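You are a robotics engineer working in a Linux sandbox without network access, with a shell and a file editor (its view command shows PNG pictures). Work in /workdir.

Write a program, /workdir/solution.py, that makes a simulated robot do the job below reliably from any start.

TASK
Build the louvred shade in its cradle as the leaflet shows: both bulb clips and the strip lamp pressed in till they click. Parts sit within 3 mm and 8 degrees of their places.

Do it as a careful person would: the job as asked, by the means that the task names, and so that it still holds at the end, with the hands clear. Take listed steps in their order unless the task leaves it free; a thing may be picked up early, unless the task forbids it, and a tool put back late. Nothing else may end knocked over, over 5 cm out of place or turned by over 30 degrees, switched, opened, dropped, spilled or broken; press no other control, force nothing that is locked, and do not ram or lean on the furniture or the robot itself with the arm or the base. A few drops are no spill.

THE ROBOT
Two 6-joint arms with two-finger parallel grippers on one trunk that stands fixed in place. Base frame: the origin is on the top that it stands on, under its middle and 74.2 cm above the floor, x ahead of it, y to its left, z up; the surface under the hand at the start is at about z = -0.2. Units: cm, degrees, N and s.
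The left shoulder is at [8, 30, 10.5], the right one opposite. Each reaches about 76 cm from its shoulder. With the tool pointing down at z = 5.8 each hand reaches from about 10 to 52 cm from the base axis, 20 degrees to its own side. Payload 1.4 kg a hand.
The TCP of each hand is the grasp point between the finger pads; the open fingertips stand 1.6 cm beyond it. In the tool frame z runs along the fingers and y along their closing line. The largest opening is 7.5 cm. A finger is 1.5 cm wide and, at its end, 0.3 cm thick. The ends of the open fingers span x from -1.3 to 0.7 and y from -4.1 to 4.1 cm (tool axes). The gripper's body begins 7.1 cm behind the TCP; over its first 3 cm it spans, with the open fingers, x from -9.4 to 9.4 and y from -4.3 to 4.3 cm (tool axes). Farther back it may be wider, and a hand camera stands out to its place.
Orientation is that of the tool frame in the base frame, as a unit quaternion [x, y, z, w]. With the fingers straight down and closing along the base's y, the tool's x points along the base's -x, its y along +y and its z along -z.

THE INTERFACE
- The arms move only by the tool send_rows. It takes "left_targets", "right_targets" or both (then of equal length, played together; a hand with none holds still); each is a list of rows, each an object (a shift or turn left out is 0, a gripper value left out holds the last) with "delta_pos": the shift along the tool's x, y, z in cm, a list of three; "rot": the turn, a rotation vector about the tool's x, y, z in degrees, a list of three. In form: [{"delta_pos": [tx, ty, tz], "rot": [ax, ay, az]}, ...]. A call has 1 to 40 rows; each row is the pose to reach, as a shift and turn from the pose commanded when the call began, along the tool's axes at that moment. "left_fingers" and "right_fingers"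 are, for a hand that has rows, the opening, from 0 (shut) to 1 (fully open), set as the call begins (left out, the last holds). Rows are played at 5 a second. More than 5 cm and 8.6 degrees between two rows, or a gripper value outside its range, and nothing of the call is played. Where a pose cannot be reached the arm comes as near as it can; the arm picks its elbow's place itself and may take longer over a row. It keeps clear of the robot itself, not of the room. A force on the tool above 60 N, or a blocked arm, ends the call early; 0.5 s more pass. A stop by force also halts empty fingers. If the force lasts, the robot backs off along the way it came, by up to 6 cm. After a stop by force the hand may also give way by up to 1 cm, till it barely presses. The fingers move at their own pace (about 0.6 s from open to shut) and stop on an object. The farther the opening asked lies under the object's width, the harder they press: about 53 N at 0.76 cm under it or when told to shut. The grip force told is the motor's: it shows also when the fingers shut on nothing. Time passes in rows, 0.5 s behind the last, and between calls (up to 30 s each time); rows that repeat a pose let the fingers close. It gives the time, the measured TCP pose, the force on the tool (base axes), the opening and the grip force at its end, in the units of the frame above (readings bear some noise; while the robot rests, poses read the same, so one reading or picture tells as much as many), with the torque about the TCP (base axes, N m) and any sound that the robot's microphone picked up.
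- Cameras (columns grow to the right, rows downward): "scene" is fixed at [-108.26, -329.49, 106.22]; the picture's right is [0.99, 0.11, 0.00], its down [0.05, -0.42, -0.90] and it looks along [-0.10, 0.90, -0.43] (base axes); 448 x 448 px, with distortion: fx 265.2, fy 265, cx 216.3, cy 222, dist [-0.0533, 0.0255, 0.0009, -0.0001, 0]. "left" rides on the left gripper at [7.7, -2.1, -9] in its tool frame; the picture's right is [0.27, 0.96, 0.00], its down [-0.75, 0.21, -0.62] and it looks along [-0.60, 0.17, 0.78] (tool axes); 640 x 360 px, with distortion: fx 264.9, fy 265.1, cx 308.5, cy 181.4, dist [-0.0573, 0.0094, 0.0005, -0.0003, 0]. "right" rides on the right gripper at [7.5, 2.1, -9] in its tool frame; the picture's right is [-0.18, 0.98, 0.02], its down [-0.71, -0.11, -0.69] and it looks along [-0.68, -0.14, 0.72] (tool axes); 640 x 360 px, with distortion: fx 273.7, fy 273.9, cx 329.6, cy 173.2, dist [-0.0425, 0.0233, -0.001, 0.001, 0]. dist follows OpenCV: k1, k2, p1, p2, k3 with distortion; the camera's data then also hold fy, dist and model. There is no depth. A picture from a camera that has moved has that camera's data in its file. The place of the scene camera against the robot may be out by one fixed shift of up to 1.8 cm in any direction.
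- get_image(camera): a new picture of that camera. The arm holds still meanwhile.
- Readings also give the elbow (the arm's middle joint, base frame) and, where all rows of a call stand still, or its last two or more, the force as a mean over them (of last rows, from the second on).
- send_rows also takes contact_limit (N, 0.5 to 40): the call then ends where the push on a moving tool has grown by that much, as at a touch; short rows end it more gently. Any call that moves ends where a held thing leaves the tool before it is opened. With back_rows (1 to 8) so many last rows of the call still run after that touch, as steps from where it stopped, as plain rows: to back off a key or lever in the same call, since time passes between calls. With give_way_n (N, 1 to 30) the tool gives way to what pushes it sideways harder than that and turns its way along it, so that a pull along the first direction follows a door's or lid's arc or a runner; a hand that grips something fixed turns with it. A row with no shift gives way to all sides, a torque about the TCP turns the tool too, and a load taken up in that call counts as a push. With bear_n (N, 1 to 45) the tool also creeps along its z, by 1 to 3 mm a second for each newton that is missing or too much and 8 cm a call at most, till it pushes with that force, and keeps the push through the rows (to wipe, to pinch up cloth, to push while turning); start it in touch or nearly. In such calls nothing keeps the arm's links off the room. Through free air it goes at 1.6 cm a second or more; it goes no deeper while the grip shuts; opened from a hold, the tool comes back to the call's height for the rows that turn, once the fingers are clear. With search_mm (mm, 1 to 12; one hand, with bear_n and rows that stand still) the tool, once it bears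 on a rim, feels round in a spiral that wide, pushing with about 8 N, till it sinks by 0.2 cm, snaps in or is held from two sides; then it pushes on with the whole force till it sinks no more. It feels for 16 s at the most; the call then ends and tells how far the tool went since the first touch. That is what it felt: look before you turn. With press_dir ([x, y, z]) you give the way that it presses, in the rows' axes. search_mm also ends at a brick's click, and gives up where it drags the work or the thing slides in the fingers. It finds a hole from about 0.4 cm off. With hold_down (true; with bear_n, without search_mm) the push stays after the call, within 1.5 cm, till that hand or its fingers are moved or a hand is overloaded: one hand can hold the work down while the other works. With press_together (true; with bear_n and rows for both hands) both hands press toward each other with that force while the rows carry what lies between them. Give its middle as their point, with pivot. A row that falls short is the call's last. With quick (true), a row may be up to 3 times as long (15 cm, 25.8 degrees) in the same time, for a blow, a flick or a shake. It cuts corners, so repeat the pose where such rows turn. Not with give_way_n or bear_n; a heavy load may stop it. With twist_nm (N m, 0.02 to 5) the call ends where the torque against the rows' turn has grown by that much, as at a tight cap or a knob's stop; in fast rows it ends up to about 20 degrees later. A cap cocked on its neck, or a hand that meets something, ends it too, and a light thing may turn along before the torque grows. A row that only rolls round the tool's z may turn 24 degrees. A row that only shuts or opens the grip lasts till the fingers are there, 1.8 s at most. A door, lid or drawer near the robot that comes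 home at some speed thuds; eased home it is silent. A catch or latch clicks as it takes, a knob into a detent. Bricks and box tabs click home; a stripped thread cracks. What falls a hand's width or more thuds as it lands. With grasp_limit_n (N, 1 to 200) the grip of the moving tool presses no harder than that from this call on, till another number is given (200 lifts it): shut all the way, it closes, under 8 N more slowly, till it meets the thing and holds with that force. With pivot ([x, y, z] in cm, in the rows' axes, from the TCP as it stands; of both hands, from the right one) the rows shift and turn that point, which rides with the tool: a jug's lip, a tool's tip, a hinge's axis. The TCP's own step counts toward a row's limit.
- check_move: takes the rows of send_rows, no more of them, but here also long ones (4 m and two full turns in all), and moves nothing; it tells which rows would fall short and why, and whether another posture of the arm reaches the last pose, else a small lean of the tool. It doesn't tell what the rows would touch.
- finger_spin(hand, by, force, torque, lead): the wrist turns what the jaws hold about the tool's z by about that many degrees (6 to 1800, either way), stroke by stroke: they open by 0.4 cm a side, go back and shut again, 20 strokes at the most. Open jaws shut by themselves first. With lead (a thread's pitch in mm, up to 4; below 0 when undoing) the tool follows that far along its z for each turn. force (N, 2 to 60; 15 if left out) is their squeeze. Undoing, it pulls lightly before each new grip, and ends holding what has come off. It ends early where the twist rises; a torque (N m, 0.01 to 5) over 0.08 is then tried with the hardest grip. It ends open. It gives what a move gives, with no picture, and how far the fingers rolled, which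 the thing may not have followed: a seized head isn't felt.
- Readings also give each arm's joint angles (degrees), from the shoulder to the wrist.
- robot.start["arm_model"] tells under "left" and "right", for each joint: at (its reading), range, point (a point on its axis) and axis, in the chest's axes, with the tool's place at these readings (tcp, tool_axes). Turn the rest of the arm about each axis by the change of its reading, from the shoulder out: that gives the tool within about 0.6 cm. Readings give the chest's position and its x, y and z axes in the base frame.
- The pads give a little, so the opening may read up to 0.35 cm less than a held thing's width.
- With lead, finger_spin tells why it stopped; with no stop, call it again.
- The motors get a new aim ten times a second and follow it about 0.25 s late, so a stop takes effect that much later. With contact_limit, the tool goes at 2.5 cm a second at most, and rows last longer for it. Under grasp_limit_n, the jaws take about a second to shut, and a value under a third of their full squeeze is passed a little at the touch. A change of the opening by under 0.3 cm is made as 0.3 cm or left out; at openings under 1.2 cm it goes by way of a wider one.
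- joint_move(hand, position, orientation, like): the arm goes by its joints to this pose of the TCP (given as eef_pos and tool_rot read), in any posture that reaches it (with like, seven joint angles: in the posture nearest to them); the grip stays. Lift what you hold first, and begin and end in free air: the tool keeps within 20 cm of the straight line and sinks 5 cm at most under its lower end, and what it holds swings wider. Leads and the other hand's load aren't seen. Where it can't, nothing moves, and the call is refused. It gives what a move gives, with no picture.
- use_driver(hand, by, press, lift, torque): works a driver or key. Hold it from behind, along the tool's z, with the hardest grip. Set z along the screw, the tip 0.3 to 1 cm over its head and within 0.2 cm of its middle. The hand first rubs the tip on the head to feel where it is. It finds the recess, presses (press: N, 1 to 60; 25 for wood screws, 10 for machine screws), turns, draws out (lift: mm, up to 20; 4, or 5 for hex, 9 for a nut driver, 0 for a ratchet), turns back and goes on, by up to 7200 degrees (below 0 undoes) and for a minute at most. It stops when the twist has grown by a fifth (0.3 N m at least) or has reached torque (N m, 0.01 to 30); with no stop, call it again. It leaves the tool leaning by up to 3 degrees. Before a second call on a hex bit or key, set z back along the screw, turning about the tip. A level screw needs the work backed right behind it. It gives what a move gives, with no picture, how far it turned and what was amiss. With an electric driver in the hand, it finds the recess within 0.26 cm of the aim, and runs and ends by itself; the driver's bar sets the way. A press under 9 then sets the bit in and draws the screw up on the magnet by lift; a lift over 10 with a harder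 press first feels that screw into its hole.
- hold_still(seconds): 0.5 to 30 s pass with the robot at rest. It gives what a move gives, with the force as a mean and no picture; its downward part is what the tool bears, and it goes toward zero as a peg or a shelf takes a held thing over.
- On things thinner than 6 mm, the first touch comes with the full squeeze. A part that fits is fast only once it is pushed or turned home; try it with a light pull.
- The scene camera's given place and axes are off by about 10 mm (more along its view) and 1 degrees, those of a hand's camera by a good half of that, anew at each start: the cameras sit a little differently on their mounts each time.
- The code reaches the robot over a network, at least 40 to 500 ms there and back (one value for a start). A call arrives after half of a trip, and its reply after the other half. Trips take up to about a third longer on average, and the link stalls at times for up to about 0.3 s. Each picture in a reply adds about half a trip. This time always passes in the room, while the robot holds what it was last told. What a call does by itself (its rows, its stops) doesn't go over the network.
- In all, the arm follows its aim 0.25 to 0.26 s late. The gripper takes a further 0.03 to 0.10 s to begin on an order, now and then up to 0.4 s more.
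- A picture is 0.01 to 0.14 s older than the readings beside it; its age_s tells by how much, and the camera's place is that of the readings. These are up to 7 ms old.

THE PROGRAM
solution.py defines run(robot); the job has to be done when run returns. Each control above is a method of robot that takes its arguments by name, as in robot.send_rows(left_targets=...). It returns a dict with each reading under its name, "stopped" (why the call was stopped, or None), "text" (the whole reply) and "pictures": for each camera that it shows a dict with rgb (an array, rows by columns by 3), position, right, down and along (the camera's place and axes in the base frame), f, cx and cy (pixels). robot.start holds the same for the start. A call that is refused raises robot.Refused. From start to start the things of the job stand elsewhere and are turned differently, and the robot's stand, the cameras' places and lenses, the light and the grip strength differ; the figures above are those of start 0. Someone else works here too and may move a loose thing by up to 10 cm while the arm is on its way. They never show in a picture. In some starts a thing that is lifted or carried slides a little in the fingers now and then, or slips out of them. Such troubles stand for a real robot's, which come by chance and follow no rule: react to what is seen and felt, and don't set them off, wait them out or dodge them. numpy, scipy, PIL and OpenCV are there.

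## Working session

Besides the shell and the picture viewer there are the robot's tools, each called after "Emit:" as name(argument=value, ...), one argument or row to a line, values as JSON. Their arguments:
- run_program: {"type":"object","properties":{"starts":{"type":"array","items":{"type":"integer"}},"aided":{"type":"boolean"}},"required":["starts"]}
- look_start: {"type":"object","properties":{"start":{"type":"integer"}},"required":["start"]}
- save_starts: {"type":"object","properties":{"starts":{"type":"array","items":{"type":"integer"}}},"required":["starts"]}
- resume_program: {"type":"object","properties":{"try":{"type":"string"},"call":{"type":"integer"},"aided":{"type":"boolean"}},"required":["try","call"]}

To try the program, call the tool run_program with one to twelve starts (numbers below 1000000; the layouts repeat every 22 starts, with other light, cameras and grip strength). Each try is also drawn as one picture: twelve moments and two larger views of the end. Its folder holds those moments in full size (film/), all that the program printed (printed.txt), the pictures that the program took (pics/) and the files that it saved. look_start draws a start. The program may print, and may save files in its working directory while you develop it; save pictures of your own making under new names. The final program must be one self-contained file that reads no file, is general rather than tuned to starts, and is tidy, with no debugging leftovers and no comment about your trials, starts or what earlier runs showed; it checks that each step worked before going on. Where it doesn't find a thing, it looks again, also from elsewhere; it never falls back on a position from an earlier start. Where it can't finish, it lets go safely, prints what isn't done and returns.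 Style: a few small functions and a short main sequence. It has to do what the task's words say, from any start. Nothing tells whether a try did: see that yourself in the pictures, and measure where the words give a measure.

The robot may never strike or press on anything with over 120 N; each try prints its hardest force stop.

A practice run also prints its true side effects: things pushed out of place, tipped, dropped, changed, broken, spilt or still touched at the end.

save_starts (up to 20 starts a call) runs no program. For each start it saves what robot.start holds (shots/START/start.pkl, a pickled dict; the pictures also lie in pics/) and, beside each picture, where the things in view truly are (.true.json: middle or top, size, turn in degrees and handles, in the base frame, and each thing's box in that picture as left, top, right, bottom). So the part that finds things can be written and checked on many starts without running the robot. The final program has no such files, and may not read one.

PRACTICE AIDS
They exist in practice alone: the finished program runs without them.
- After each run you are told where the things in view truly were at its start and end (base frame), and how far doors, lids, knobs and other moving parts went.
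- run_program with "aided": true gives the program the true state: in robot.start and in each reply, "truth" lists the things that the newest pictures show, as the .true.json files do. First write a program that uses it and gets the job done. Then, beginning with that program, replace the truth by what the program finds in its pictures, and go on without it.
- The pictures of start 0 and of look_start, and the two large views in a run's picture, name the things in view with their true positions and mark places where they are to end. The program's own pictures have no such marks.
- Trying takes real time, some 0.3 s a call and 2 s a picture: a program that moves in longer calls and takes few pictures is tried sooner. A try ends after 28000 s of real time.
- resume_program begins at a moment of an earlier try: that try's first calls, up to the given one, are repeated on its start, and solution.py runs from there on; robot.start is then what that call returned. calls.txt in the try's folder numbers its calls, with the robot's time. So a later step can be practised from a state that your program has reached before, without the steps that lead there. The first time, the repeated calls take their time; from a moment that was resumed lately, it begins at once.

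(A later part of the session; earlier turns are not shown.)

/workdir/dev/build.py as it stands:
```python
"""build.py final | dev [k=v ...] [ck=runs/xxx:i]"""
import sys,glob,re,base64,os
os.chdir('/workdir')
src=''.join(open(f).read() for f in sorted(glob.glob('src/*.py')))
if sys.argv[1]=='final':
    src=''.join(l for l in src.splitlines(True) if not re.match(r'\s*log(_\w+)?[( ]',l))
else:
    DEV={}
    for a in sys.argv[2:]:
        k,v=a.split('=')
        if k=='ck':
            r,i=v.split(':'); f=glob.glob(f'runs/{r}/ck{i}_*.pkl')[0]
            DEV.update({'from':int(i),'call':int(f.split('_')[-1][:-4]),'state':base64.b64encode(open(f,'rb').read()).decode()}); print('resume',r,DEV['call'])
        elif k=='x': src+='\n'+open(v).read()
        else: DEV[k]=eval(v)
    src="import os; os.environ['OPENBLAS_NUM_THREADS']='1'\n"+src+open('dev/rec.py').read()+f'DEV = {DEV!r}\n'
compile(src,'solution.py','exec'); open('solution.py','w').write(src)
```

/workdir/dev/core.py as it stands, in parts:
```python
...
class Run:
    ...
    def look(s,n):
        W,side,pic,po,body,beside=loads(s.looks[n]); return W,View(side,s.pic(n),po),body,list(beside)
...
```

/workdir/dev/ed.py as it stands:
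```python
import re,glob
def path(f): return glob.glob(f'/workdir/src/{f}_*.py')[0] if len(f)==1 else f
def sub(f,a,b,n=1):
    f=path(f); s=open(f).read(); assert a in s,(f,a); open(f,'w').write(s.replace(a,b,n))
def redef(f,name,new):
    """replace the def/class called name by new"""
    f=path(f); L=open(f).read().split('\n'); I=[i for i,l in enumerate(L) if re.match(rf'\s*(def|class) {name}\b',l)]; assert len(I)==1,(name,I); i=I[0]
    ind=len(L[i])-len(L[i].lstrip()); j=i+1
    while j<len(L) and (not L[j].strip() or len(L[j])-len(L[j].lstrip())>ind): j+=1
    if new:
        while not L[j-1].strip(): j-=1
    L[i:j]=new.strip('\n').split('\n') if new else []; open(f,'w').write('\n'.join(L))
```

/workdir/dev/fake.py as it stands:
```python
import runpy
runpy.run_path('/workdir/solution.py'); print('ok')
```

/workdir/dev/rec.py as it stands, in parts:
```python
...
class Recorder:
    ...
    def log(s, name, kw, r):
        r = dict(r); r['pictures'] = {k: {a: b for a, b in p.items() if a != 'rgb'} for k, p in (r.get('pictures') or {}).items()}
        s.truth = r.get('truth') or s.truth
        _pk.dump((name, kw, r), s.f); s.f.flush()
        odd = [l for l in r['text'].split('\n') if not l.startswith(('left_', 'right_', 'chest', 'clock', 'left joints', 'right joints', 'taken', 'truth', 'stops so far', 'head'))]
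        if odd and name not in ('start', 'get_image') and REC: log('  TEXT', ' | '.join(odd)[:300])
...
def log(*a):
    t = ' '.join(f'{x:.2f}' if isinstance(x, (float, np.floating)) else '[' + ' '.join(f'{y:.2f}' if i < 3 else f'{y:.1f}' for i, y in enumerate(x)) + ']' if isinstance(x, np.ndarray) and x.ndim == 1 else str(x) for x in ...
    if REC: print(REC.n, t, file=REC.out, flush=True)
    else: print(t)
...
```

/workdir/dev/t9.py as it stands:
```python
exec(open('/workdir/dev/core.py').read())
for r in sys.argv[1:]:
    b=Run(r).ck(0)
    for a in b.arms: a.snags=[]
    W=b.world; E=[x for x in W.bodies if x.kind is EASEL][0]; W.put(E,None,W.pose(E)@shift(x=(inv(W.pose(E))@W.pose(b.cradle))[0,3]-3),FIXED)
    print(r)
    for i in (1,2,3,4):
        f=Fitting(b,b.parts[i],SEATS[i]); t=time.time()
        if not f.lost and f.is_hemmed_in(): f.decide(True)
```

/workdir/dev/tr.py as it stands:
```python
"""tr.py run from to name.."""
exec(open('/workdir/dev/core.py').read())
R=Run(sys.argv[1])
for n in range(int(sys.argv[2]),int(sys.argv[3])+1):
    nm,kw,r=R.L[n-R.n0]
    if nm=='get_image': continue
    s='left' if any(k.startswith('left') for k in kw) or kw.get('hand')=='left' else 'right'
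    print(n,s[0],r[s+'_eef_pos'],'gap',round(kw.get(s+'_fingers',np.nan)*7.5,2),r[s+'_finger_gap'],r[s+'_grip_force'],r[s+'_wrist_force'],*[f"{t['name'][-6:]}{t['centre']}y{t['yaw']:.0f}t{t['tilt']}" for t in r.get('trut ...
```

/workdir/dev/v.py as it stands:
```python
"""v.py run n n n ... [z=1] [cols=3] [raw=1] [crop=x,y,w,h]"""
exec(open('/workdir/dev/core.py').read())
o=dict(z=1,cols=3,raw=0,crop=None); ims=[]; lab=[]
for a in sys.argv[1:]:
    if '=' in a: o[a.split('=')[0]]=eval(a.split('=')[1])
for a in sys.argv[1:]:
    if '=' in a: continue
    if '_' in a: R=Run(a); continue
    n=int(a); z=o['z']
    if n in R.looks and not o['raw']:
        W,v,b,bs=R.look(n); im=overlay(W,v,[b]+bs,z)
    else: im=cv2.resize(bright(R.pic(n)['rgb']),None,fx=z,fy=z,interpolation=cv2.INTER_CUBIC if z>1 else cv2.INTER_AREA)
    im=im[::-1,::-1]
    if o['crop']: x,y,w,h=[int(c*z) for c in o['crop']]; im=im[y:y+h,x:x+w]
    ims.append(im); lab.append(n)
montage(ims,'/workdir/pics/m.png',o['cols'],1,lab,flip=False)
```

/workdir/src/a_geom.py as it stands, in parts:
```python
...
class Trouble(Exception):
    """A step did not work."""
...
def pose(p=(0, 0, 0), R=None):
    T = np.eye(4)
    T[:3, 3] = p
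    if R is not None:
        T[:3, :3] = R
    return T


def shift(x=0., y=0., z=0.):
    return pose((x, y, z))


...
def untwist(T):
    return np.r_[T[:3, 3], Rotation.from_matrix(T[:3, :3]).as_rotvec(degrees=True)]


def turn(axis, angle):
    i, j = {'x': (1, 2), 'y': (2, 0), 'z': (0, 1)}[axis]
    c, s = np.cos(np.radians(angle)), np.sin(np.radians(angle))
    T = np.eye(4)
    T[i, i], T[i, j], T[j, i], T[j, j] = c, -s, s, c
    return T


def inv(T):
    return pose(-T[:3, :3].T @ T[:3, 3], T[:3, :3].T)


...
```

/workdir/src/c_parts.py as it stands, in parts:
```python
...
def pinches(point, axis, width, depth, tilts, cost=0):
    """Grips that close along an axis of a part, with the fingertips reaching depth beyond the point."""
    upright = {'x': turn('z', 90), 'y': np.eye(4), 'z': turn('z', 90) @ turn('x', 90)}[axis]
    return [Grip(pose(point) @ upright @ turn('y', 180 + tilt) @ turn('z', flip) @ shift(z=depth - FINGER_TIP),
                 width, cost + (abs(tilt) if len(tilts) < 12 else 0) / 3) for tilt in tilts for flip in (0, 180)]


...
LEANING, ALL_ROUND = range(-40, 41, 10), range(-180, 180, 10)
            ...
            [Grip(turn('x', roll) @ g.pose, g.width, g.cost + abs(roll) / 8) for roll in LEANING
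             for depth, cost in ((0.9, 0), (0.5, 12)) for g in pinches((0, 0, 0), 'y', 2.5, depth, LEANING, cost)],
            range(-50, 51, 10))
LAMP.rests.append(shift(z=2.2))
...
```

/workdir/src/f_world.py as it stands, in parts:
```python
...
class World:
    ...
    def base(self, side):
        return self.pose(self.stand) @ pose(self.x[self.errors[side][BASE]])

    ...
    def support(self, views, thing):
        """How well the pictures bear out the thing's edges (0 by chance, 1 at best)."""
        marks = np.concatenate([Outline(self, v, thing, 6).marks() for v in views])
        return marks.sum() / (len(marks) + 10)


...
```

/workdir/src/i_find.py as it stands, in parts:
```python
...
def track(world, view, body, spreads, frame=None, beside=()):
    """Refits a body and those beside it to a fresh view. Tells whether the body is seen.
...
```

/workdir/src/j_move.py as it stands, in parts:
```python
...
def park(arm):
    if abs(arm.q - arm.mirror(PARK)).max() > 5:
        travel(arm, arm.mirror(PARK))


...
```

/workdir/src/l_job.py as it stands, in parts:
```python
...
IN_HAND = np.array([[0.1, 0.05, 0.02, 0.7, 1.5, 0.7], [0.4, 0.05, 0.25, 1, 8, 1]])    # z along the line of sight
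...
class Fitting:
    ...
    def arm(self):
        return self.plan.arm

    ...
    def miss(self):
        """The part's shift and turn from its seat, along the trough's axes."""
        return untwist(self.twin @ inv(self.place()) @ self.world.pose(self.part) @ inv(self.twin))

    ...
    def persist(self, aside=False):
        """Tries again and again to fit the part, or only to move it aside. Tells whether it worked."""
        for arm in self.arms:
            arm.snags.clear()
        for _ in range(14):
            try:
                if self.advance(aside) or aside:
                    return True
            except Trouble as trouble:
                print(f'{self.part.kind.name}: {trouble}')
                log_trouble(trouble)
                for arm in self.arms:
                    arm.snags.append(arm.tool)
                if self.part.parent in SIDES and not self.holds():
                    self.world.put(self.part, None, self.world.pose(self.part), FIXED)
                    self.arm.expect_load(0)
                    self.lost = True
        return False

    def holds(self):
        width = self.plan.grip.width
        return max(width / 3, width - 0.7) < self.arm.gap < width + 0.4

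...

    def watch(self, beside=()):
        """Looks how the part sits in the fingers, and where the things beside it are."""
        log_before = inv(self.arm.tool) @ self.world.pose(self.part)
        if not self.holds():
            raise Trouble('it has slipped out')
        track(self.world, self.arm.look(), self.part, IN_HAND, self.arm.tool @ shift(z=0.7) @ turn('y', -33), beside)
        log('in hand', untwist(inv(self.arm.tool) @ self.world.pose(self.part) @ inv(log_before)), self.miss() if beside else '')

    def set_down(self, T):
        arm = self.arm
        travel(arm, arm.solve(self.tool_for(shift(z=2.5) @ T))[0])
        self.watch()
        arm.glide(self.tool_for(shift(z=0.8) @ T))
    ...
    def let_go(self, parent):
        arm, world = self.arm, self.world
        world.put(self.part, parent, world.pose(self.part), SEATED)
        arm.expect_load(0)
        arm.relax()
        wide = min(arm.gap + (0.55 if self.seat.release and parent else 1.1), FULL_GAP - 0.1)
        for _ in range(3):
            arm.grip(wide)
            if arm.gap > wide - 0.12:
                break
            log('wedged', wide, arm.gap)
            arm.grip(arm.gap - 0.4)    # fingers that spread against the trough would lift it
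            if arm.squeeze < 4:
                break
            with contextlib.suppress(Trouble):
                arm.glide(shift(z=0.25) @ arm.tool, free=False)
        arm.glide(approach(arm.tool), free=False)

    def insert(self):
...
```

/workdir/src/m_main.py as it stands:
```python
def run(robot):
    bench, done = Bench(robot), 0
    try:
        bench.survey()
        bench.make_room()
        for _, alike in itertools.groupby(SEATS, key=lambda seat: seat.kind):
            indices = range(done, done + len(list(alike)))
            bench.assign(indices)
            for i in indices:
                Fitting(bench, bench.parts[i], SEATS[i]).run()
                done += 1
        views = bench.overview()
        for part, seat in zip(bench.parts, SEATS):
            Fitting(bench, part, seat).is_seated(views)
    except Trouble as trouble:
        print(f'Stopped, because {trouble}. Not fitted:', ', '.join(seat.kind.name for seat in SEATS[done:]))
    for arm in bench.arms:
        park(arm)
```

View /workdir/pics/m.png

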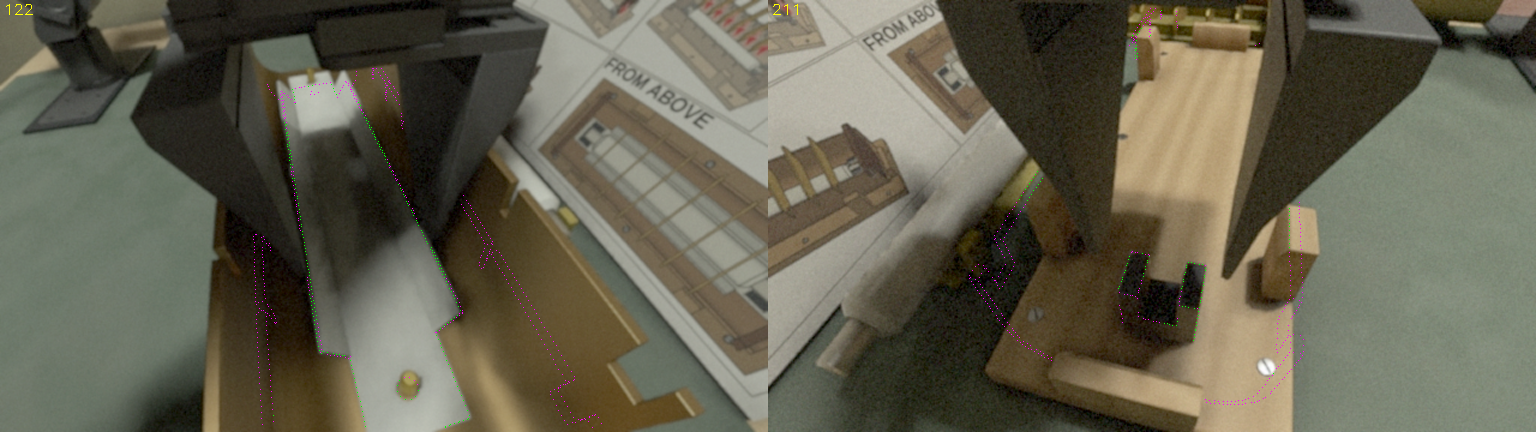

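```bash
cd /workdir && python - <<'E'
import sys; sys.path.insert(0,'dev')
from ed import *
sub('c','''             for depth, cost in ((0.9, 0), (0.5, 12)) for g in pinches((0, 0, 0), 'y', 2.5, depth, LEANING, cost)],
            range(-50, 51, 10))''','''             for x, depth, cost in ((0, 0.9, 0), (0, 0.5, 12), (-3.5, 0.6, 25), (3.5, 0.6, 25))
             for g in pinches((x, 0, 0), 'y', 2.5, depth, LEANING, cost)], range(-50, 51, 10))''')
redef('l','watch','''
    def watch(self, beside=()):
        """Looks how the part sits in the fingers, and where the things beside it are."""
        log_before = inv(self.arm.tool) @ self.world.pose(self.part)
        if not self.holds():
            raise Trouble('it has slipped out')
        view = self.arm.look()
        track(self.world, view, self.part, IN_HAND, self.arm.tool @ shift(z=0.7) @ turn('y', -33), beside)
        log('in hand', untwist(inv(self.arm.tool) @ self.world.pose(self.part) @ inv(log_before)), self.miss() if beside else '')
        if beside and self.world.support([view], self.base) < 0.1:
            raise Trouble(f'the {self.base.kind.name} is not in its place')
''')
E
time python dev/t9.py 015_start4; grep -h "view" runs/01[45]*/log.txt | grep -v "\[\]" | sed 's/.*view //; s/\[.*\] \[//; s/\]//' | awk '{print (NF==2||$2<$3)?$2:$3, $1}' | sort -n | head -20 | tr '\n' ';'
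```

```text
015_start4
hemmed clip 54.65 47.86
hemmed lamp 93.04 71.52
plan 2 left 71.52 3.32 [39.40 22.69 1.31 0.0 0.0 120.0] cpu 5
-0.04 reflector;-0.02 reflector;0.01 reflector;0.04 clip;0.05 clip;0.05 clip;0.08 clip;0.17 reflector;0.21 clip;0.22 reflector;0.24 reflector;0.24 reflector;0.24 reflector;0.25 reflector;0.27 louvre;0.27 reflector;0.27 reflector;0.27 reflector;0.27 reflector;0.29 reflector;
real	0m4.974s
user	0m4.937s
sys	0m0.032s
```

```bash
cd /workdir && python - <<'E'
import sys; sys.path.insert(0,'dev')
from ed import *
sub('l','''            except Trouble as trouble:
                print(f'{self.part''','''            except (Trouble, self.bench.robot.Refused) as trouble:
                print(f'{self.part''')
sub('m','except Trouble as trouble','except (Trouble, robot.Refused) as trouble')
sub('m','''        park(arm)''','''        with contextlib.suppress(Trouble):
            park(arm)''')
E
python dev/build.py dev troubles=7 && python dev/fake.py; df -h /workdir | tail -1; du -sh runs
```

```text
ok
/dev/vda        252G  2.3G   79G   3% /
787M	runs
```

Emit:
run_program(
  starts=[4,5,6,8,14,21],
  aided=true,
)

```text
start 4: the program ran to its end; ended at 2686 s after 1235 calls; force stops 0; side effects: tr louvre0 is still touched; picture: runs/017_start4/film.png
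truly, at the start (base frame, cm): slotted trough middle [23.7, 25.2, 2.9], turned 94.0 degrees; brass louvre middle [35.2, -29.2, 1.9], turned 3.0 degrees; brass louvre middle [38.5, -29.0, 1.9], turned 3.0 degrees; brass louvre middle [41.5, -28.8, 1.9], turned 3.0 degrees; brass louvre middle [44.6, -28.6, 1.9], turned 3.0 degrees; brass louvre middle [47.8, -28.5, 1.9], turned 3.0 degrees; brass louvre middle [50.9, -28.3, 1.9], turned 3.0 degrees; walnut end cheek middle [32.1, -29.4, 3.8], turned 3.0 degrees; walnut end cheek middle [54.1, -28.1, 3.8], turned 3.0 degrees; strip lamp middle [45.4, 3.6, 1.2], turned -83.0 degrees; dimmer packet middle [38.5, -43.9, 1.3], turned -9.0 degrees; white spares box inner wall middle [40.4, -54.7, 0.1], turned to 0.0 degrees (shut 90.0, open 0.0); white spares box wall top middle [40.4, -57.4, 0.1], turned to 0.0 degrees (shut 90.0, open 0.0); white spares box front wall middle [40.4, -60.0, 0.1], turned to -0.0 degrees (shut 90.0, open 0.0); white spares box left front ear middle [53.4, -59.9, 0.1], turned to -0.0 degrees (shut 90.0, open 0.0); leaflet middle [64.0, 2.1, 13.2], turned -87.0 degrees
truly, at the end (base frame, cm): slotted trough middle [38.2, -4.9, 4.1], turned 94.0 degrees; reflector strip middle [38.2, -5.0, 2.2], turned 94.0 degrees; brass louvre middle [38.8, -13.2, 7.6], turned 94.0 degrees; brass louvre middle [38.5, -29.0, 1.9], turned 3.0 degrees; brass louvre middle [41.5, -28.8, 1.9], turned 3.0 degrees; brass louvre middle [44.6, -28.6, 1.9], turned 3.0 degrees; brass louvre middle [47.8, -28.5, 1.9], turned 3.0 degrees; brass louvre middle [50.9, -28.3, 1.9], turned 3.0 degrees; walnut end cheek middle [37.4, 8.8, 5.1], turned -87.0 degrees; walnut end cheek middle [39.1, -18.6, 5.1], turned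 94.0 degrees; bulb clip middle [38.9, -16.4, 3.2], turned -85.0 degrees; strip lamp middle [38.2, -4.9, 3.8], turned -87.0 degrees; leaflet middle [64.0, 2.1, 13.2], turned -87.0 degrees; dimmer packet middle [38.5, -43.9, 1.3], turned -9.0 degrees; white spares box inner wall middle [40.4, -54.7, 0.1], turned to 0.0 degrees (shut 90.0, open 0.0)
truly, parts that move: white spares box inner wall turns from 90 (shut) to 0 (open) degrees: 0 at the start, 0 to 0 on the way, 0 at the end; white spares box wall top turns from 90 (shut) to 0 (open) degrees: 0 at the start, 0 to 0 on the way, 0 at the end; white spares box front wall turns from 90 (shut) to 0 (open) degrees: -0 at the start, -0 to -0 on the way, -0 at the end; white spares box left front ear turns from 90 (shut) to 0 (open) degrees: -0 at the start, -0 to -0 on the way, -0 at the end; white spares box right side turns from 90 (shut) to 0 (open) degrees: 0 at the start, 0 to 0 on the way, 0 at the end; white spares box right front ear turns from 90 (shut) to 0 (open) degrees: -0 at the start, -0 to -0 on the way, -0 at the end
lamp: it is not where it was
clip: it is not where it was
louvre: it does not go in
louvre: it does not go in
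louvre: it does not go in
louvre: it does not go in
louvre: it does not go in
louvre: it does not go in
too many troubles

start 5: the program ran to its end; ended at 969 s after 467 calls; force stops 0; side effects: none; picture: runs/017_start5/film.png
truly, at the start (base frame, cm): slotted trough middle [40.6, 21.7, 2.7], turned -172.0 degrees; brass louvre middle [35.0, -34.3, 1.7], turned -5.0 degrees; brass louvre middle [38.0, -34.6, 1.7], turned -5.0 degrees; brass louvre middle [40.9, -34.8, 1.7], turned -5.0 degrees; brass louvre middle [44.2, -35.1, 1.7], turned -5.0 degrees; brass louvre middle [47.1, -35.3, 1.7], turned -5.0 degrees; walnut end cheek middle [28.8, -33.8, 3.6], turned -5.0 degrees; walnut end cheek middle [50.2, -35.6, 3.6], turned -5.0 degrees; bulb clip middle [41.8, -44.1, 0.8], turned 133.0 degrees; strip lamp middle [49.7, -8.4, 2.1], turned -95.0 degrees; dimmer packet middle [27.1, -45.2, 1.3], turned 7.0 degrees; leaflet middle [63.5, -9.5, 13.1], turned -95.0 degrees; white spares box inner wall middle [28.7, -56.6, 0.0], turned to 0.0 degrees (shut 90.0, open 0.0); white spares box left front ear middle [41.0, -63.2, 0.0], turned to -0.0 degrees (shut 90.0, open 0.0); white spares box front wall middle [28.1, -61.8, 0.0], turned to -0.0 degrees (shut 90.0, open 0.0)
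truly, at the end (base frame, cm): slotted trough middle [37.9, -10.5, 3.9], turned 86.0 degrees; reflector strip middle [37.9, -10.5, 2.1], turned 86.0 degrees; brass louvre middle [37.8, -12.1, 6.6], turned 86.0 degrees; brass louvre middle [38.0, -8.8, 6.6], turned 86.0 degrees; brass louvre middle [37.5, -15.4, 6.6], turned 86.0 degrees; brass louvre middle [37.2, -18.6, 6.6], turned 86.0 degrees; brass louvre middle [38.5, -2.3, 6.6], turned 86.0 degrees; brass louvre middle [38.2, -5.6, 6.6], turned 86.0 degrees; walnut end cheek middle [38.9, 2.9, 4.9], turned 86.0 degrees; walnut end cheek middle [36.9, -23.9, 4.9], turned 86.0 degrees; bulb clip middle [37.1, -21.7, 3.0], turned -95.0 degrees; bulb clip middle [38.8, 0.8, 3.0], turned -95.0 degrees; strip lamp middle [37.9, -10.5, 3.6], turned -94.0 degrees; dimmer packet middle [27.1, -45.2, 1.3], turned 7.0 degrees; white spares box inner wall middle [28.7, -56.6, 0.0], turned to 0.0 degrees (shut 90.0, open 0.0); white spares box right front ear middle [15.2, -60.0, 0.0], turned to -0.0 degrees (shut 90.0, open 0.0)
truly, parts that move: white spares box inner wall turns from 90 (shut) to 0 (open) degrees: 0 at the start, 0 to 0 on the way, 0 at the end; white spares box left front ear turns from 90 (shut) to 0 (open) degrees: -0 at the start, -0 to -0 on the way, -0 at the end; white spares box front wall turns from 90 (shut) to 0 (open) degrees: -0 at the start, -0 to -0 on the way, -0 at the end; white spares box wall top turns from 90 (shut) to 0 (open) degrees: 0 at the start, 0 to 0 on the way, 0 at the end; white spares box back wall turns from 90 (shut) to 0 (open) degrees: -0 at the start, -0 to -0 on the way, -0 at the end; white spares box right front ear turns from 90 (shut) to 0 (open) degrees: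 -0 at the start, -0 to -0 on the way, -0 at the end; white spares box right side turns from 90 (shut) to 0 (open) degrees: 0 at the start, 0 to 0 on the way, 0 at the end
clip: it is not where it was

start 6: the program ran to its end; ended at 1179 s after 631 calls; force stops 0; side effects: none; picture: runs/017_start6/film.png
truly, at the start (base frame, cm): slotted trough middle [28.0, 25.2, 2.7], turned 8.0 degrees; reflector strip middle [18.9, -4.2, 0.4], turned 118.0 degrees; brass louvre middle [34.7, -24.5, 1.6], turned 7.0 degrees; brass louvre middle [37.9, -24.1, 1.6], turned 7.0 degrees; brass louvre middle [41.2, -23.8, 1.6], turned 7.0 degrees; brass louvre middle [44.4, -23.4, 1.6], turned 7.0 degrees; brass louvre middle [47.8, -23.0, 1.6], turned 7.0 degrees; brass louvre middle [50.8, -22.6, 1.6], turned 7.0 degrees; walnut end cheek middle [31.6, -24.9, 3.6], turned 7.0 degrees; walnut end cheek middle [54.2, -22.2, 3.6], turned 7.0 degrees; strip lamp middle [47.4, 7.0, 2.0], turned -83.0 degrees; dimmer packet middle [41.0, -42.0, 1.1], turned -37.0 degrees; white spares box inner wall middle [38.8, -50.3, -0.2], turned to 0.0 degrees (shut 90.0, open 0.0); white spares box wall top middle [38.6, -52.9, -0.2], turned to 0.0 degrees (shut 90.0, open 0.0); white spares box front wall middle [38.4, -55.6, -0.2], turned to -0.0 degrees (shut 90.0, open 0.0); leaflet middle [61.5, 5.8, 12.9], turned -83.0 degrees
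truly, at the end (base frame, cm): slotted trough middle [36.6, -0.1, 4.0], turned -83.0 degrees; reflector strip middle [36.7, -0.2, 2.0], turned 97.0 degrees; brass louvre middle [36.5, 1.6, 6.7], turned -83.0 degrees; brass louvre middle [36.9, -1.8, 6.7], turned 97.0 degrees; brass louvre middle [37.3, -5.3, 6.7], turned 97.0 degrees; brass louvre middle [37.7, -8.7, 6.7], turned 97.0 degrees; brass louvre middle [36.0, 5.0, 6.7], turned 97.0 degrees; brass louvre middle [35.6, 8.5, 6.7], turned 97.0 degrees; walnut end cheek middle [35.0, 14.0, 4.9], turned -83.0 degrees; walnut end cheek middle [38.4, -14.2, 4.9], turned 97.0 degrees; bulb clip middle [35.2, 11.7, 3.0], turned -82.0 degrees; strip lamp middle [36.6, -0.1, 3.6], turned -83.0 degrees; dimmer packet middle [41.0, -42.0, 1.1], turned -37.0 degrees; white spares box right front ear middle [25.5, -54.5, -0.2], turned to -0.0 degrees (shut 90.0, open 0.0); white spares box inner wall middle [38.8, -50.3, -0.2], turned to 0.0 degrees (shut 90.0, open 0.0); white spares box wall top middle [38.6, -52.9, -0.2], turned to 0.0 degrees (shut 90.0, open 0.0)
truly, parts that move: white spares box inner wall turns from 90 (shut) to 0 (open) degrees: 0 at the start, 0 to 0 on the way, 0 at the end; white spares box wall top turns from 90 (shut) to 0 (open) degrees: 0 at the start, 0 to 0 on the way, 0 at the end; white spares box front wall turns from 90 (shut) to 0 (open) degrees: -0 at the start, -0 to -0 on the way, -0 at the end; white spares box right front ear turns from 90 (shut) to 0 (open) degrees: -0 at the start, -0 to -0 on the way, -0 at the end; white spares box left front ear turns from 90 (shut) to 0 (open) degrees: -0 at the start, -0 to -0 on the way, -0 at the end; white spares box right side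 turns from 90 (shut) to 0 (open) degrees: 0 at the start, 0 to 0 on the way, 0 at the end
reflector: it is not where it was
louvre: it does not go in

start 8: the program ran to its end; ended at 1070 s after 526 calls; force stops 1, the hardest at 60 N; side effects: tr reflector is still touched; tr clip1 does not stay where it was left; picture: runs/017_start8/film.png
truly, at the start (base frame, cm): slotted trough middle [33.8, 19.8, 2.3], turned -139.0 degrees; reflector strip middle [19.4, -2.1, 0.1], turned -175.0 degrees; brass louvre middle [33.9, -29.0, 1.3], turned 0.0 degrees; brass louvre middle [37.1, -29.1, 1.3], turned 0.0 degrees; brass louvre middle [40.2, -29.1, 1.3], turned 0.0 degrees; brass louvre middle [43.1, -29.1, 1.3], turned 0.0 degrees; brass louvre middle [46.3, -29.1, 1.3], turned 0.0 degrees; brass louvre middle [49.2, -29.1, 1.3], turned 0.0 degrees; walnut end cheek middle [30.9, -29.0, 3.2], turned 0.0 degrees; walnut end cheek middle [52.3, -29.1, 3.2], turned 0.0 degrees; bulb clip middle [17.6, -26.4, 0.4], turned 66.0 degrees; bulb clip middle [45.9, -3.2, 0.4], turned -135.0 degrees; strip lamp middle [49.8, -2.1, 1.7], turned -90.0 degrees; dimmer packet middle [36.5, -43.4, 0.8], turned -47.0 degrees; white spares box inner wall middle [37.9, -56.0, -0.4], turned to 0.0 degrees (shut 90.0, open 0.0); white spares box wall top middle [36.9, -58.4, -0.4], turned to 0.0 degrees (shut 90.0, open 0.0)
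truly, at the end (base frame, cm): slotted trough middle [38.0, -4.6, 7.9], turned 87.0 degrees; reflector strip middle [38.1, -4.7, 6.0], turned -93.0 degrees; brass louvre middle [33.9, -29.0, 1.3], turned 0.0 degrees; brass louvre middle [37.1, -29.1, 1.3], turned 0.0 degrees; brass louvre middle [40.2, -29.1, 1.3], turned 0.0 degrees; brass louvre middle [43.1, -29.1, 1.3], turned 0.0 degrees; brass louvre middle [46.3, -29.1, 1.3], turned 0.0 degrees; brass louvre middle [49.2, -29.1, 1.3], turned 0.0 degrees; walnut end cheek middle [30.9, -29.0, 3.2], turned 0.0 degrees; walnut end cheek middle [52.3, -29.1, 3.2], turned 0.0 degrees; bulb clip middle [37.5, -15.8, 7.9], turned -94.0 degrees; bulb clip middle [38.6, 6.5, 6.1], turned 86.0 degrees; strip lamp middle [49.6, -2.7, 1.7], turned -90.0 degrees; leaflet middle [64.2, -3.0, 12.7], turned -89.0 degrees; dimmer packet middle [36.5, -43.4, 0.8], turned -47.0 degrees
truly, parts that move: white spares box inner wall turns from 90 (shut) to 0 (open) degrees: 0 at the start, 0 to 0 on the way, 0 at the end; white spares box wall top turns from 90 (shut) to 0 (open) degrees: 0 at the start, 0 to 0 on the way, 0 at the end; white spares box right front ear turns from 90 (shut) to 0 (open) degrees: -0 at the start, -0 to -0 on the way, -0 at the end; white spares box front wall turns from 90 (shut) to 0 (open) degrees: -0 at the start, -0 to -0 on the way, -0 at the end; white spares box right side turns from 90 (shut) to 0 (open) degrees: 0 at the start, 0 to 0 on the way, 0 at the end
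lamp: stopped in row 9 (right hand): the force on the tool passed its limit at 60 N (the readings are from after the stop); the commanded pose is now the measured one
lamp: it does not go in
lamp: the trough is not in its place
lamp: the trough is not in its place
lamp: the trough is not in its place
lamp: the trough is not in its place
lamp: the trough is not in its place
lamp: the trough is not in its place
too many troubles

start 14: the program ran to its end; ended at 889 s after 488 calls; force stops 0; side effects: none; picture: runs/017_start14/film.png
truly, at the start (base frame, cm): slotted trough middle [32.6, 66.0, 2.0], turned 174.0 degrees; reflector strip middle [31.7, 44.4, -0.3], turned 89.0 degrees; brass louvre middle [37.8, 9.4, 1.0], turned -5.0 degrees; brass louvre middle [40.9, 9.2, 1.0], turned -5.0 degrees; brass louvre middle [43.9, 8.9, 1.0], turned -5.0 degrees; brass louvre middle [47.0, 8.7, 1.0], turned -5.0 degrees; brass louvre middle [50.2, 8.4, 1.0], turned -5.0 degrees; walnut end cheek middle [31.4, 10.0, 2.9], turned -5.0 degrees; walnut end cheek middle [53.4, 8.1, 2.9], turned -5.0 degrees; strip lamp middle [52.8, 35.3, 1.4], turned -95.0 degrees; white spares box left side middle [39.1, -32.4, -0.8], turned to 0.0 degrees (shut 90.0, open 0.0); white spares box left front ear middle [38.1, -23.2, -0.8], turned to -0.0 degrees (shut 90.0, open 0.0); white spares box left back ear middle [40.0, -41.3, -0.8], turned to 0.0 degrees (shut 90.0, open 0.0); white spares box middle [26.1, -33.7, -0.8], turned -174.0 degrees; white spares box front wall middle [25.2, -24.7, -0.8], turned to -0.0 degrees (shut 90.0, open 0.0); white spares box wall top middle [24.9, -22.0, -0.8], turned to 0.0 degrees (shut 90.0, open 0.0)
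truly, at the end (base frame, cm): slotted trough middle [40.9, 33.2, 3.2], turned 85.0 degrees; reflector strip middle [40.9, 33.1, 1.3], turned 85.0 degrees; brass louvre middle [40.2, 24.8, 5.9], turned 85.0 degrees; brass louvre middle [40.0, 28.2, 6.2], turned 85.0 degrees; brass louvre middle [41.1, 34.8, 5.9], turned 85.0 degrees; brass louvre middle [41.5, 38.2, 5.9], turned 85.0 degrees; brass louvre middle [40.8, 31.5, 5.9], turned 85.0 degrees; brass louvre middle [41.7, 41.5, 5.9], turned 85.0 degrees; walnut end cheek middle [39.7, 19.5, 4.2], turned 85.0 degrees; walnut end cheek middle [42.2, 46.9, 4.2], turned 84.0 degrees; bulb clip middle [39.9, 21.7, 2.3], turned 85.0 degrees; bulb clip middle [42.0, 44.7, 2.3], turned -95.0 degrees; strip lamp middle [40.9, 33.2, 2.9], turned -95.0 degrees; white spares box middle [26.1, -33.7, -0.8], turned -174.0 degrees; white spares box right side middle [13.2, -35.0, -0.8], turned to 0.0 degrees (shut 90.0, open 0.0); white spares box front wall middle [25.2, -24.7, -0.8], turned to -0.0 degrees (shut 90.0, open 0.0)
truly, parts that move: white spares box left side turns from 90 (shut) to 0 (open) degrees: 0 at the start, 0 to 0 on the way, 0 at the end; white spares box left front ear turns from 90 (shut) to 0 (open) degrees: -0 at the start, -0 to -0 on the way, -0 at the end; white spares box left back ear turns from 90 (shut) to 0 (open) degrees: 0 at the start, 0 to 0 on the way, 0 at the end; white spares box front wall turns from 90 (shut) to 0 (open) degrees: -0 at the start, -0 to -0 on the way, -0 at the end; white spares box wall top turns from 90 (shut) to 0 (open) degrees: 0 at the start, 0 to 0 on the way, 0 at the end; white spares box right side turns from 90 (shut) to 0 (open) degrees: 0 at the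 start, 0 to 0 on the way, 0 at the end; white spares box back wall turns from 90 (shut) to 0 (open) degrees: -0 at the start, -0 to -0 on the way, -0 at the end; white spares box inner wall turns from 90 (shut) to 0 (open) degrees: 0 at the start, 0 to 0 on the way, 0 at the end

start 21: the program ran to its end; ended at 1044 s after 472 calls; force stops 0; side effects: none; picture: runs/017_start21/film.png
truly, at the start (base frame, cm): slotted trough middle [47.9, 34.5, 2.1], turned 152.0 degrees; reflector strip middle [25.6, 13.9, -0.2], turned -137.0 degrees; brass louvre middle [22.1, -9.3, 1.1], turned -46.0 degrees; brass louvre middle [24.2, -11.5, 1.1], turned -46.0 degrees; brass louvre middle [26.4, -13.8, 1.1], turned -46.0 degrees; brass louvre middle [28.6, -16.1, 1.1], turned -46.0 degrees; walnut end cheek middle [15.3, -2.2, 3.1], turned -46.0 degrees; walnut end cheek middle [30.9, -18.5, 3.1], turned -46.0 degrees; strip lamp middle [48.1, 2.6, 1.5], turned -136.0 degrees; dimmer packet middle [6.1, -11.3, 0.6], turned -68.0 degrees; leaflet middle [57.7, -7.6, 12.4], turned -136.0 degrees; leaflet middle [4.9, -57.9, 12.4], turned -136.0 degrees
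truly, at the end (base frame, cm): slotted trough middle [38.0, 8.7, 3.4], turned 43.0 degrees; reflector strip middle [38.0, 8.7, 1.5], turned -136.0 degrees; brass louvre middle [39.3, 10.0, 6.1], turned 43.0 degrees; brass louvre middle [36.7, 7.6, 6.1], turned 44.0 degrees; brass louvre middle [41.7, 12.4, 6.1], turned 44.0 degrees; brass louvre middle [31.8, 2.8, 6.1], turned 43.0 degrees; brass louvre middle [34.2, 5.2, 6.1], turned 43.0 degrees; brass louvre middle [44.2, 14.7, 6.1], turned 43.0 degrees; walnut end cheek middle [48.2, 18.4, 4.4], turned 43.0 degrees; walnut end cheek middle [27.8, -0.9, 4.4], turned 44.0 degrees; bulb clip middle [29.4, 0.6, 2.5], turned 44.0 degrees; bulb clip middle [46.6, 16.9, 2.5], turned -137.0 degrees; strip lamp middle [38.0, 8.7, 3.1], turned -136.0 degrees; dimmer packet middle [6.1, -11.3, 0.6], turned -68.0 degrees; leaflet middle [4.9, -57.9, 12.4], turned -136.0 degrees; white spares box front wall middle [-15.1, -22.8, -0.7], turned to -0.0 degrees (shut 90.0, open 0.0)
truly, parts that move: white spares box front wall turns from 90 (shut) to 0 (open) degrees: -0 at the start, -0 to -0 on the way, -0 at the end; white spares box inner wall turns from 90 (shut) to 0 (open) degrees: 0 at the start, 0 to 0 on the way, 0 at the end; white spares box back wall turns from 90 (shut) to 0 (open) degrees: -0 at the start, -0 to -0 on the way, -0 at the end; white spares box left front ear turns from 90 (shut) to 0 (open) degrees: -0 at the start, -0 to -0 on the way, -0 at the end; white spares box left side turns from 90 (shut) to 0 (open) degrees: 0 at the start, 0 to 0 on the way, 0 at the end; white spares box left back ear turns from 90 (shut) to 0 (open) degrees: 0 at the start, 0 to 0 on the way, 0 at the end; white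 spares box wall top turns from 90 (shut) to 0 (open) degrees: 0 at the start, 0 to 0 on the way, 0 at the end
```

```bash
cd /workdir; grep -n "===" runs/017_start8/log.txt; grep -E "press|down|peck|TEXT|TROUBLE|lined" runs/017_start8/log.txt | grep -v "head pan" | cut -c1-190 | tail -48 | head -40
```

```text
29:85 === 0 trough cpu 35
46:109 === 1 reflector cpu 36
68:144 === 2 clip cpu 38
117:217 === 3 clip cpu 42
165:278 === 4 lamp cpu 47
422 press 16 [-0.05 0.01 -0.19 -1.2 0.1 1.3] T(-2.30 11.41 -1.29 y0 t32)
423 press 24 [-0.01 0.08 -0.39 -1.4 -0.1 1.2] T(-2.30 11.41 -1.29 y0 t32)
424 press 32 [0.05 -0.06 -0.66 -1.8 -0.5 1.3] T(-2.30 11.41 -1.29 y0 t32)
425 press 40 [0.02 -0.04 -0.50 -1.5 -0.3 1.3] T(-2.30 11.41 -1.29 y0 t32)
426 press 48 [0.08 0.03 -0.53 -1.5 -0.4 1.2] T(-2.30 11.41 -1.29 y0 t32)
441 lined 11 [0.43 -0.10 0.00 -1.8 2.9 -0.6] -0.00
442 peck [0.15 0.13 0.02 0.7 -5.2 -2.2] T(-2.41 11.41 -1.49 y1 t32)
443 down [0.33 0.06 -0.16 0.4 -2.7 -1.6] T(-2.51 11.51 -1.29 y0 t32)
444 press 8 [0.41 0.11 -0.18 0.2 -2.4 -1.6] T(-2.51 11.51 -1.29 y0 t32)
445 press 16 [0.41 0.10 -0.18 0.1 -2.3 -1.6] T(-2.51 11.41 -1.29 y0 t32)
446 press 24 [0.40 0.06 -0.25 -0.0 -2.4 -1.5] T(-2.51 11.41 -1.29 y0 t32)
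447 press 32 [0.43 0.01 -0.66 -0.5 -2.7 -1.5] T(-2.51 11.41 -1.29 y0 t32)
448 press 40 [0.32 -0.01 -0.47 -0.2 -2.5 -1.3] T(-2.51 11.41 -1.29 y0 t32)
449 press 48 [0.30 -0.06 -0.48 -0.3 -2.5 -1.2] T(-2.51 11.41 -1.29 y0 t32)
464 lined 11 [-0.49 -0.39 0.00 7.0 -7.2 -0.3] 0.22
465 peck [0.21 -0.21 0.26 -9.3 6.7 1.8] T(-2.31 11.51 -1.48 y0 t32)
466 down [0.06 -0.08 -0.01 -1.3 0.3 2.2] T(-2.31 11.51 -1.28 y0 t32)
467 press 8 [0.09 -0.05 -0.05 -1.2 0.1 2.1] T(-2.31 11.51 -1.28 y0 t32)
468 press 16 [0.13 -0.01 -0.03 -1.3 0.1 2.0] T(-2.31 11.51 -1.28 y0 t32)
469 press 24 [-0.00 -0.03 -0.30 -1.5 -0.2 2.1] T(-2.31 11.51 -1.28 y0 t32)
470 press 32 [0.11 -0.17 -0.47 -1.8 -0.5 2.1] T(-2.31 11.51 -1.28 y0 t32)
471 press 40 [0.03 -0.17 -0.29 -1.6 -0.3 2.2] T(-2.31 11.51 -1.28 y0 t32)
472 press 48 [0.08 -0.12 -0.32 -1.6 -0.4 2.1] T(-2.31 11.51 -1.28 y0 t32)
487 lined 11 [0.10 -0.41 0.00 2.3 -1.7 -0.4] 0.23
488 peck [0.15 0.04 0.29 -3.8 0.6 -0.3] T(-2.21 11.41 -1.58 y1 t32)
489 down [0.14 -0.01 -0.03 -0.9 0.3 0.2] T(-2.31 11.41 -1.28 y0 t32)
490 press 8 [0.15 -0.05 -0.09 -1.0 0.3 0.1] T(-2.31 11.41 -1.28 y0 t32)
491 press 16 [0.14 -0.02 -0.08 -0.9 0.2 0.2] T(-2.31 11.41 -1.28 y0 t32)
492 press 24 [0.15 -0.04 -0.20 -1.2 -0.0 0.1] T(-2.31 11.41 -1.28 y0 t32)
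493 press 32 [0.19 -0.15 -0.54 -1.5 -0.4 0.2] T(-2.31 11.41 -1.28 y0 t32)
494 press 40 [0.15 -0.11 -0.39 -1.3 -0.3 0.3] T(-2.31 11.41 -1.28 y0 t32)
495 press 48 [0.15 -0.14 -0.40 -1.4 -0.2 0.3] T(-2.31 11.41 -1.28 y0 t32)
505 lined 7 [-0.01 -0.01 0.00 0.4 -0.1 -0.3] 0.27
506 peck [0.32 0.23 0.27 -1.8 -1.2 -0.9] T(-2.31 11.41 -1.68 y1 t32)
507 down [0.12 0.08 -0.15 -0.6 -0.2 -0.3] T(-2.30 11.41 -1.28 y1 t32)
508 press 8 [0.18 0.16 -0.13 -0.5 -0.2 -0.3] T(-2.30 11.41 -1.28 y1 t32)
509 press 16 [0.24 0.22 -0.17 -0.6 -0.3 -0.4] T(-2.30 11.41 -1.28 y1 t32)
510 press 24 [0.10 0.16 -0.20 -0.8 -0.4 -0.2] T(-2.30 11.41 -1.28 y1 t32)
511 press 32 [0.30 0.07 -0.63 -1.3 -0.9 -0.4] T(-2.30 11.41 -1.28 y1 t32)
512 press 40 [0.17 0.07 -0.44 -1.0 -0.7 -0.2] T(-2.30 11.41 -1.28 y1 t32)
```

```bash
cd /workdir && dev/l 017_start8 262 318 "XXX" 62; dev/l 017_start8 55 85 "lag|view" 30
```

```text
263   view clip [.34 .33 .30] [.66 .56]
263 in hand = [.11 -.06 1.76 -.1 0 -.2]
267 lined 4 [-.02 -.03 0 .5 .1 .2] 1.72
268 peck [.11 .02 .49 -1.3 -.4 -.4] T(-.02 -.03 .57 y-1 t1)
269 down [-.03 .01 .20 0 .3 -.5] T(-.02 -.03 .17 y-1 t1)
270 press 8 [.09 .05 .17 .1 .2 -.7] T(-.02 -.03 .17 y-1 t1)
271 press 16 [.01 -.02 .14 .1 .1 -.5] T(-.02 -.03 .17 y-1 t1)
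272 press 24 [-.16 .04 .20 .2 .2 -.3] T(-.02 -.03 .17 y-1 t1)
273 press 32 [.04 -.14 -.13 -.4 0 -.5] T(-.02 -.03 .17 y-1 t1)
274   TEXT heard: snap
274 press 40 [.03 -.13 -.22 -.4 0 -.4] T(-.02 -.03 .07 y-1 t1)
278 check clip 1 [.38 .02] [.38 .06] .48 T(-.02 -.03 .07 y-1 t0)
278 === 4 lamp cpu 47
278 plan 0 right 24.67 4.55 [37.76 -4.69 3.57 0 0 90.2] cpu 48
280   view lamp [.72 .71 .66]
280 seen [-.02 .05 -.12 .9 -.3 -.2]
282   view lamp [.69 .66 .62]
284 grip [.23 .49 .54 -.7 .3 1.2] 2.75 2.55
285 load 1.77
286   view lamp [.11 .41 .62]
286 in hand [.29 -.18 -.12 -1.1 -.8 -1.1] 
287   TEXT stopped in row 9 (right hand): the force on the tool passed its limit at 60 N (the readings are from after the stop); the commanded pose is now the measured on
287 TROUBLE stopped in row 9 (right hand): the force on the tool passed its limit at 60 N (the readings are from after the stop); the commanded pose is now the measured o
289   view lamp [-.02 .16 .13] [.57 .57]
289 in hand = [.46 -.09 4.22 -2.5 -1.6 .3]
292   view lamp [-.01 -.02 .08] [.45 .59]
292 in hand = [.35 .24 .32 -2.0 -1.6 .1]
304 lined 11 [-.11 -.17 0 3.5 -1.8 .1] .29
305 peck [.19 0 .28 -5.1 .8 -.1] T(-2.26 11.51 -1.31 y0 t32)
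306 down [.18 -.05 .24 -1.1 -.1 -.2] T(-2.26 11.51 -1.31 y0 t32)
307 press 8 [.32 .04 .19 -1.1 -.1 -.3] T(-2.26 11.51 -1.31 y0 t32)
308 press 16 [.30 .07 .16 -1.1 -.2 -.3] T(-2.26 11.51 -1.31 y0 t32)
309 press 24 [.35 .02 -.31 -1.8 -.7 -.3] T(-2.26 11.51 -1.31 y0 t32)
310 press 32 [.38 -.02 -.42 -2.0 -1.0 -.3] T(-2.26 11.51 -1.31 y0 t32)
311 press 40 [.36 .01 -.29 -1.8 -.9 -.3] T(-2.26 11.51 -1.31 y0 t32)
312 press 48 [.29 .03 -.29 -1.7 -.8 -.1] T(-2.26 11.51 -1.31 y0 t32)
315   view lamp [-.03 .03 .15] [.31 .21]
315 in hand = [.33 .37 .31 -2.0 -1.0 .5]
66 find cradle .64 .30 [37.89 -4.83 2.28]
66 cradle [37.89 -4.82 0 0 0 -89.9] 1.02 [-2.05 16.57 0 0 0 0]
66 scan 1 [1.28 2.53 5.81]
68 find rack .42 .30 [41.48 -28.91 3.55]
68 find trough .46 .30 [33.31 20.10 2.84]
68 find reflector .65 .30 [18.91 -1.98 .86]
68 find lamp .65 .30 [49.71 -1.78 1.88]
68 find packet .71 .30 [36.39 -43.35 1.04]
68 find clip .45 .30 [17.31 -26.32 .75]
68 find clip .36 .30 [45.50 -2.89 .86]
68 hemmed reflector 50.79 23.50
68 plan 2 right 23.50 7.09 [16.90 -10.86 0 0 0 0] cpu 33
70 seen [-.02 -.04 -.01 0 0 0]
74 grip [-.15 .17 .10 -.1 -.1 .2] 4.90 5.09
75 load .32
76 in hand [-.09 -.02 -.05 .3 .2 .3] 
76 plan 2 right 11.46 7.09 [16.90 -10.86 0 0 0 0] cpu 34
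76 route 23 -.52
79 in hand = 
85 hemmed clip 27.21 False
85 hemmed lamp 34.35 False
85 === 0 trough cpu 35
85 plan 0 left 20.48 2.31 [37.87 -4.78 1.06 0 -.1 -89.9] cpu 35
```

```bash
cd /workdir && python dev/tr.py 017_start8 279 293 lamp; python dev/v.py 017_start8 280 282 286 289 z=1.2 cols=2
```

```text
279 r [49.59, -1.94, 5.8] gap 4.55 4.58 0.1 [0.7, -0.5, 1.2] p lamp[49.8, -2.1, 1.7]y-90t5
281 r [49.68, -1.91, 4.35] gap nan 4.58 0.1 [10.6, 5.9, 1.2] p lamp[49.8, -2.1, 1.7]y-90t5
283 r [49.54, -1.76, 1.78] gap nan 4.58 0.0 [2.5, 0.8, 2.2] p lamp[49.8, -2.1, 1.7]y-90t5
284 r [49.22, -1.79, 1.71] gap 0.0 2.75 57.4 [-1.0, -2.6, 0.3] p lamp[49.6, -2.1, 1.7]y-90t6
285 r [49.32, -2.05, 1.82] gap nan 2.69 57.3 [-9.3, -7.2, -12.1] p lamp[49.6, -2.1, 1.7]y-90t9
287 r [48.7, -1.44, 5.56] gap nan 2.93 0.0 [-4.5, -3.5, 2.0] p lamp[50.0, -2.6, 2.3]y-90t10
288 r [37.66, -4.97, 7.11] gap nan 2.93 0.2 [-0.7, -2.5, 0.5] p lamp[49.6, -2.7, 1.7]y-90t32
290 r [38.1, -4.84, 3.44] gap nan 2.93 0.1 [1.4, 0.3, 2.6] p lamp[49.6, -2.7, 1.7]y-90t32
291 r [38.19, -5.03, 3.19] gap nan 2.92 0.0 [-6.2, -4.1, 1.6] p lamp[49.6, -2.7, 1.7]y-90t32
293 r [38.16, -4.99, 3.19] gap nan 2.92 0.0 [-3.2, -2.5, 1.8] p lamp[49.6, -2.7, 1.7]y-90t32
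```

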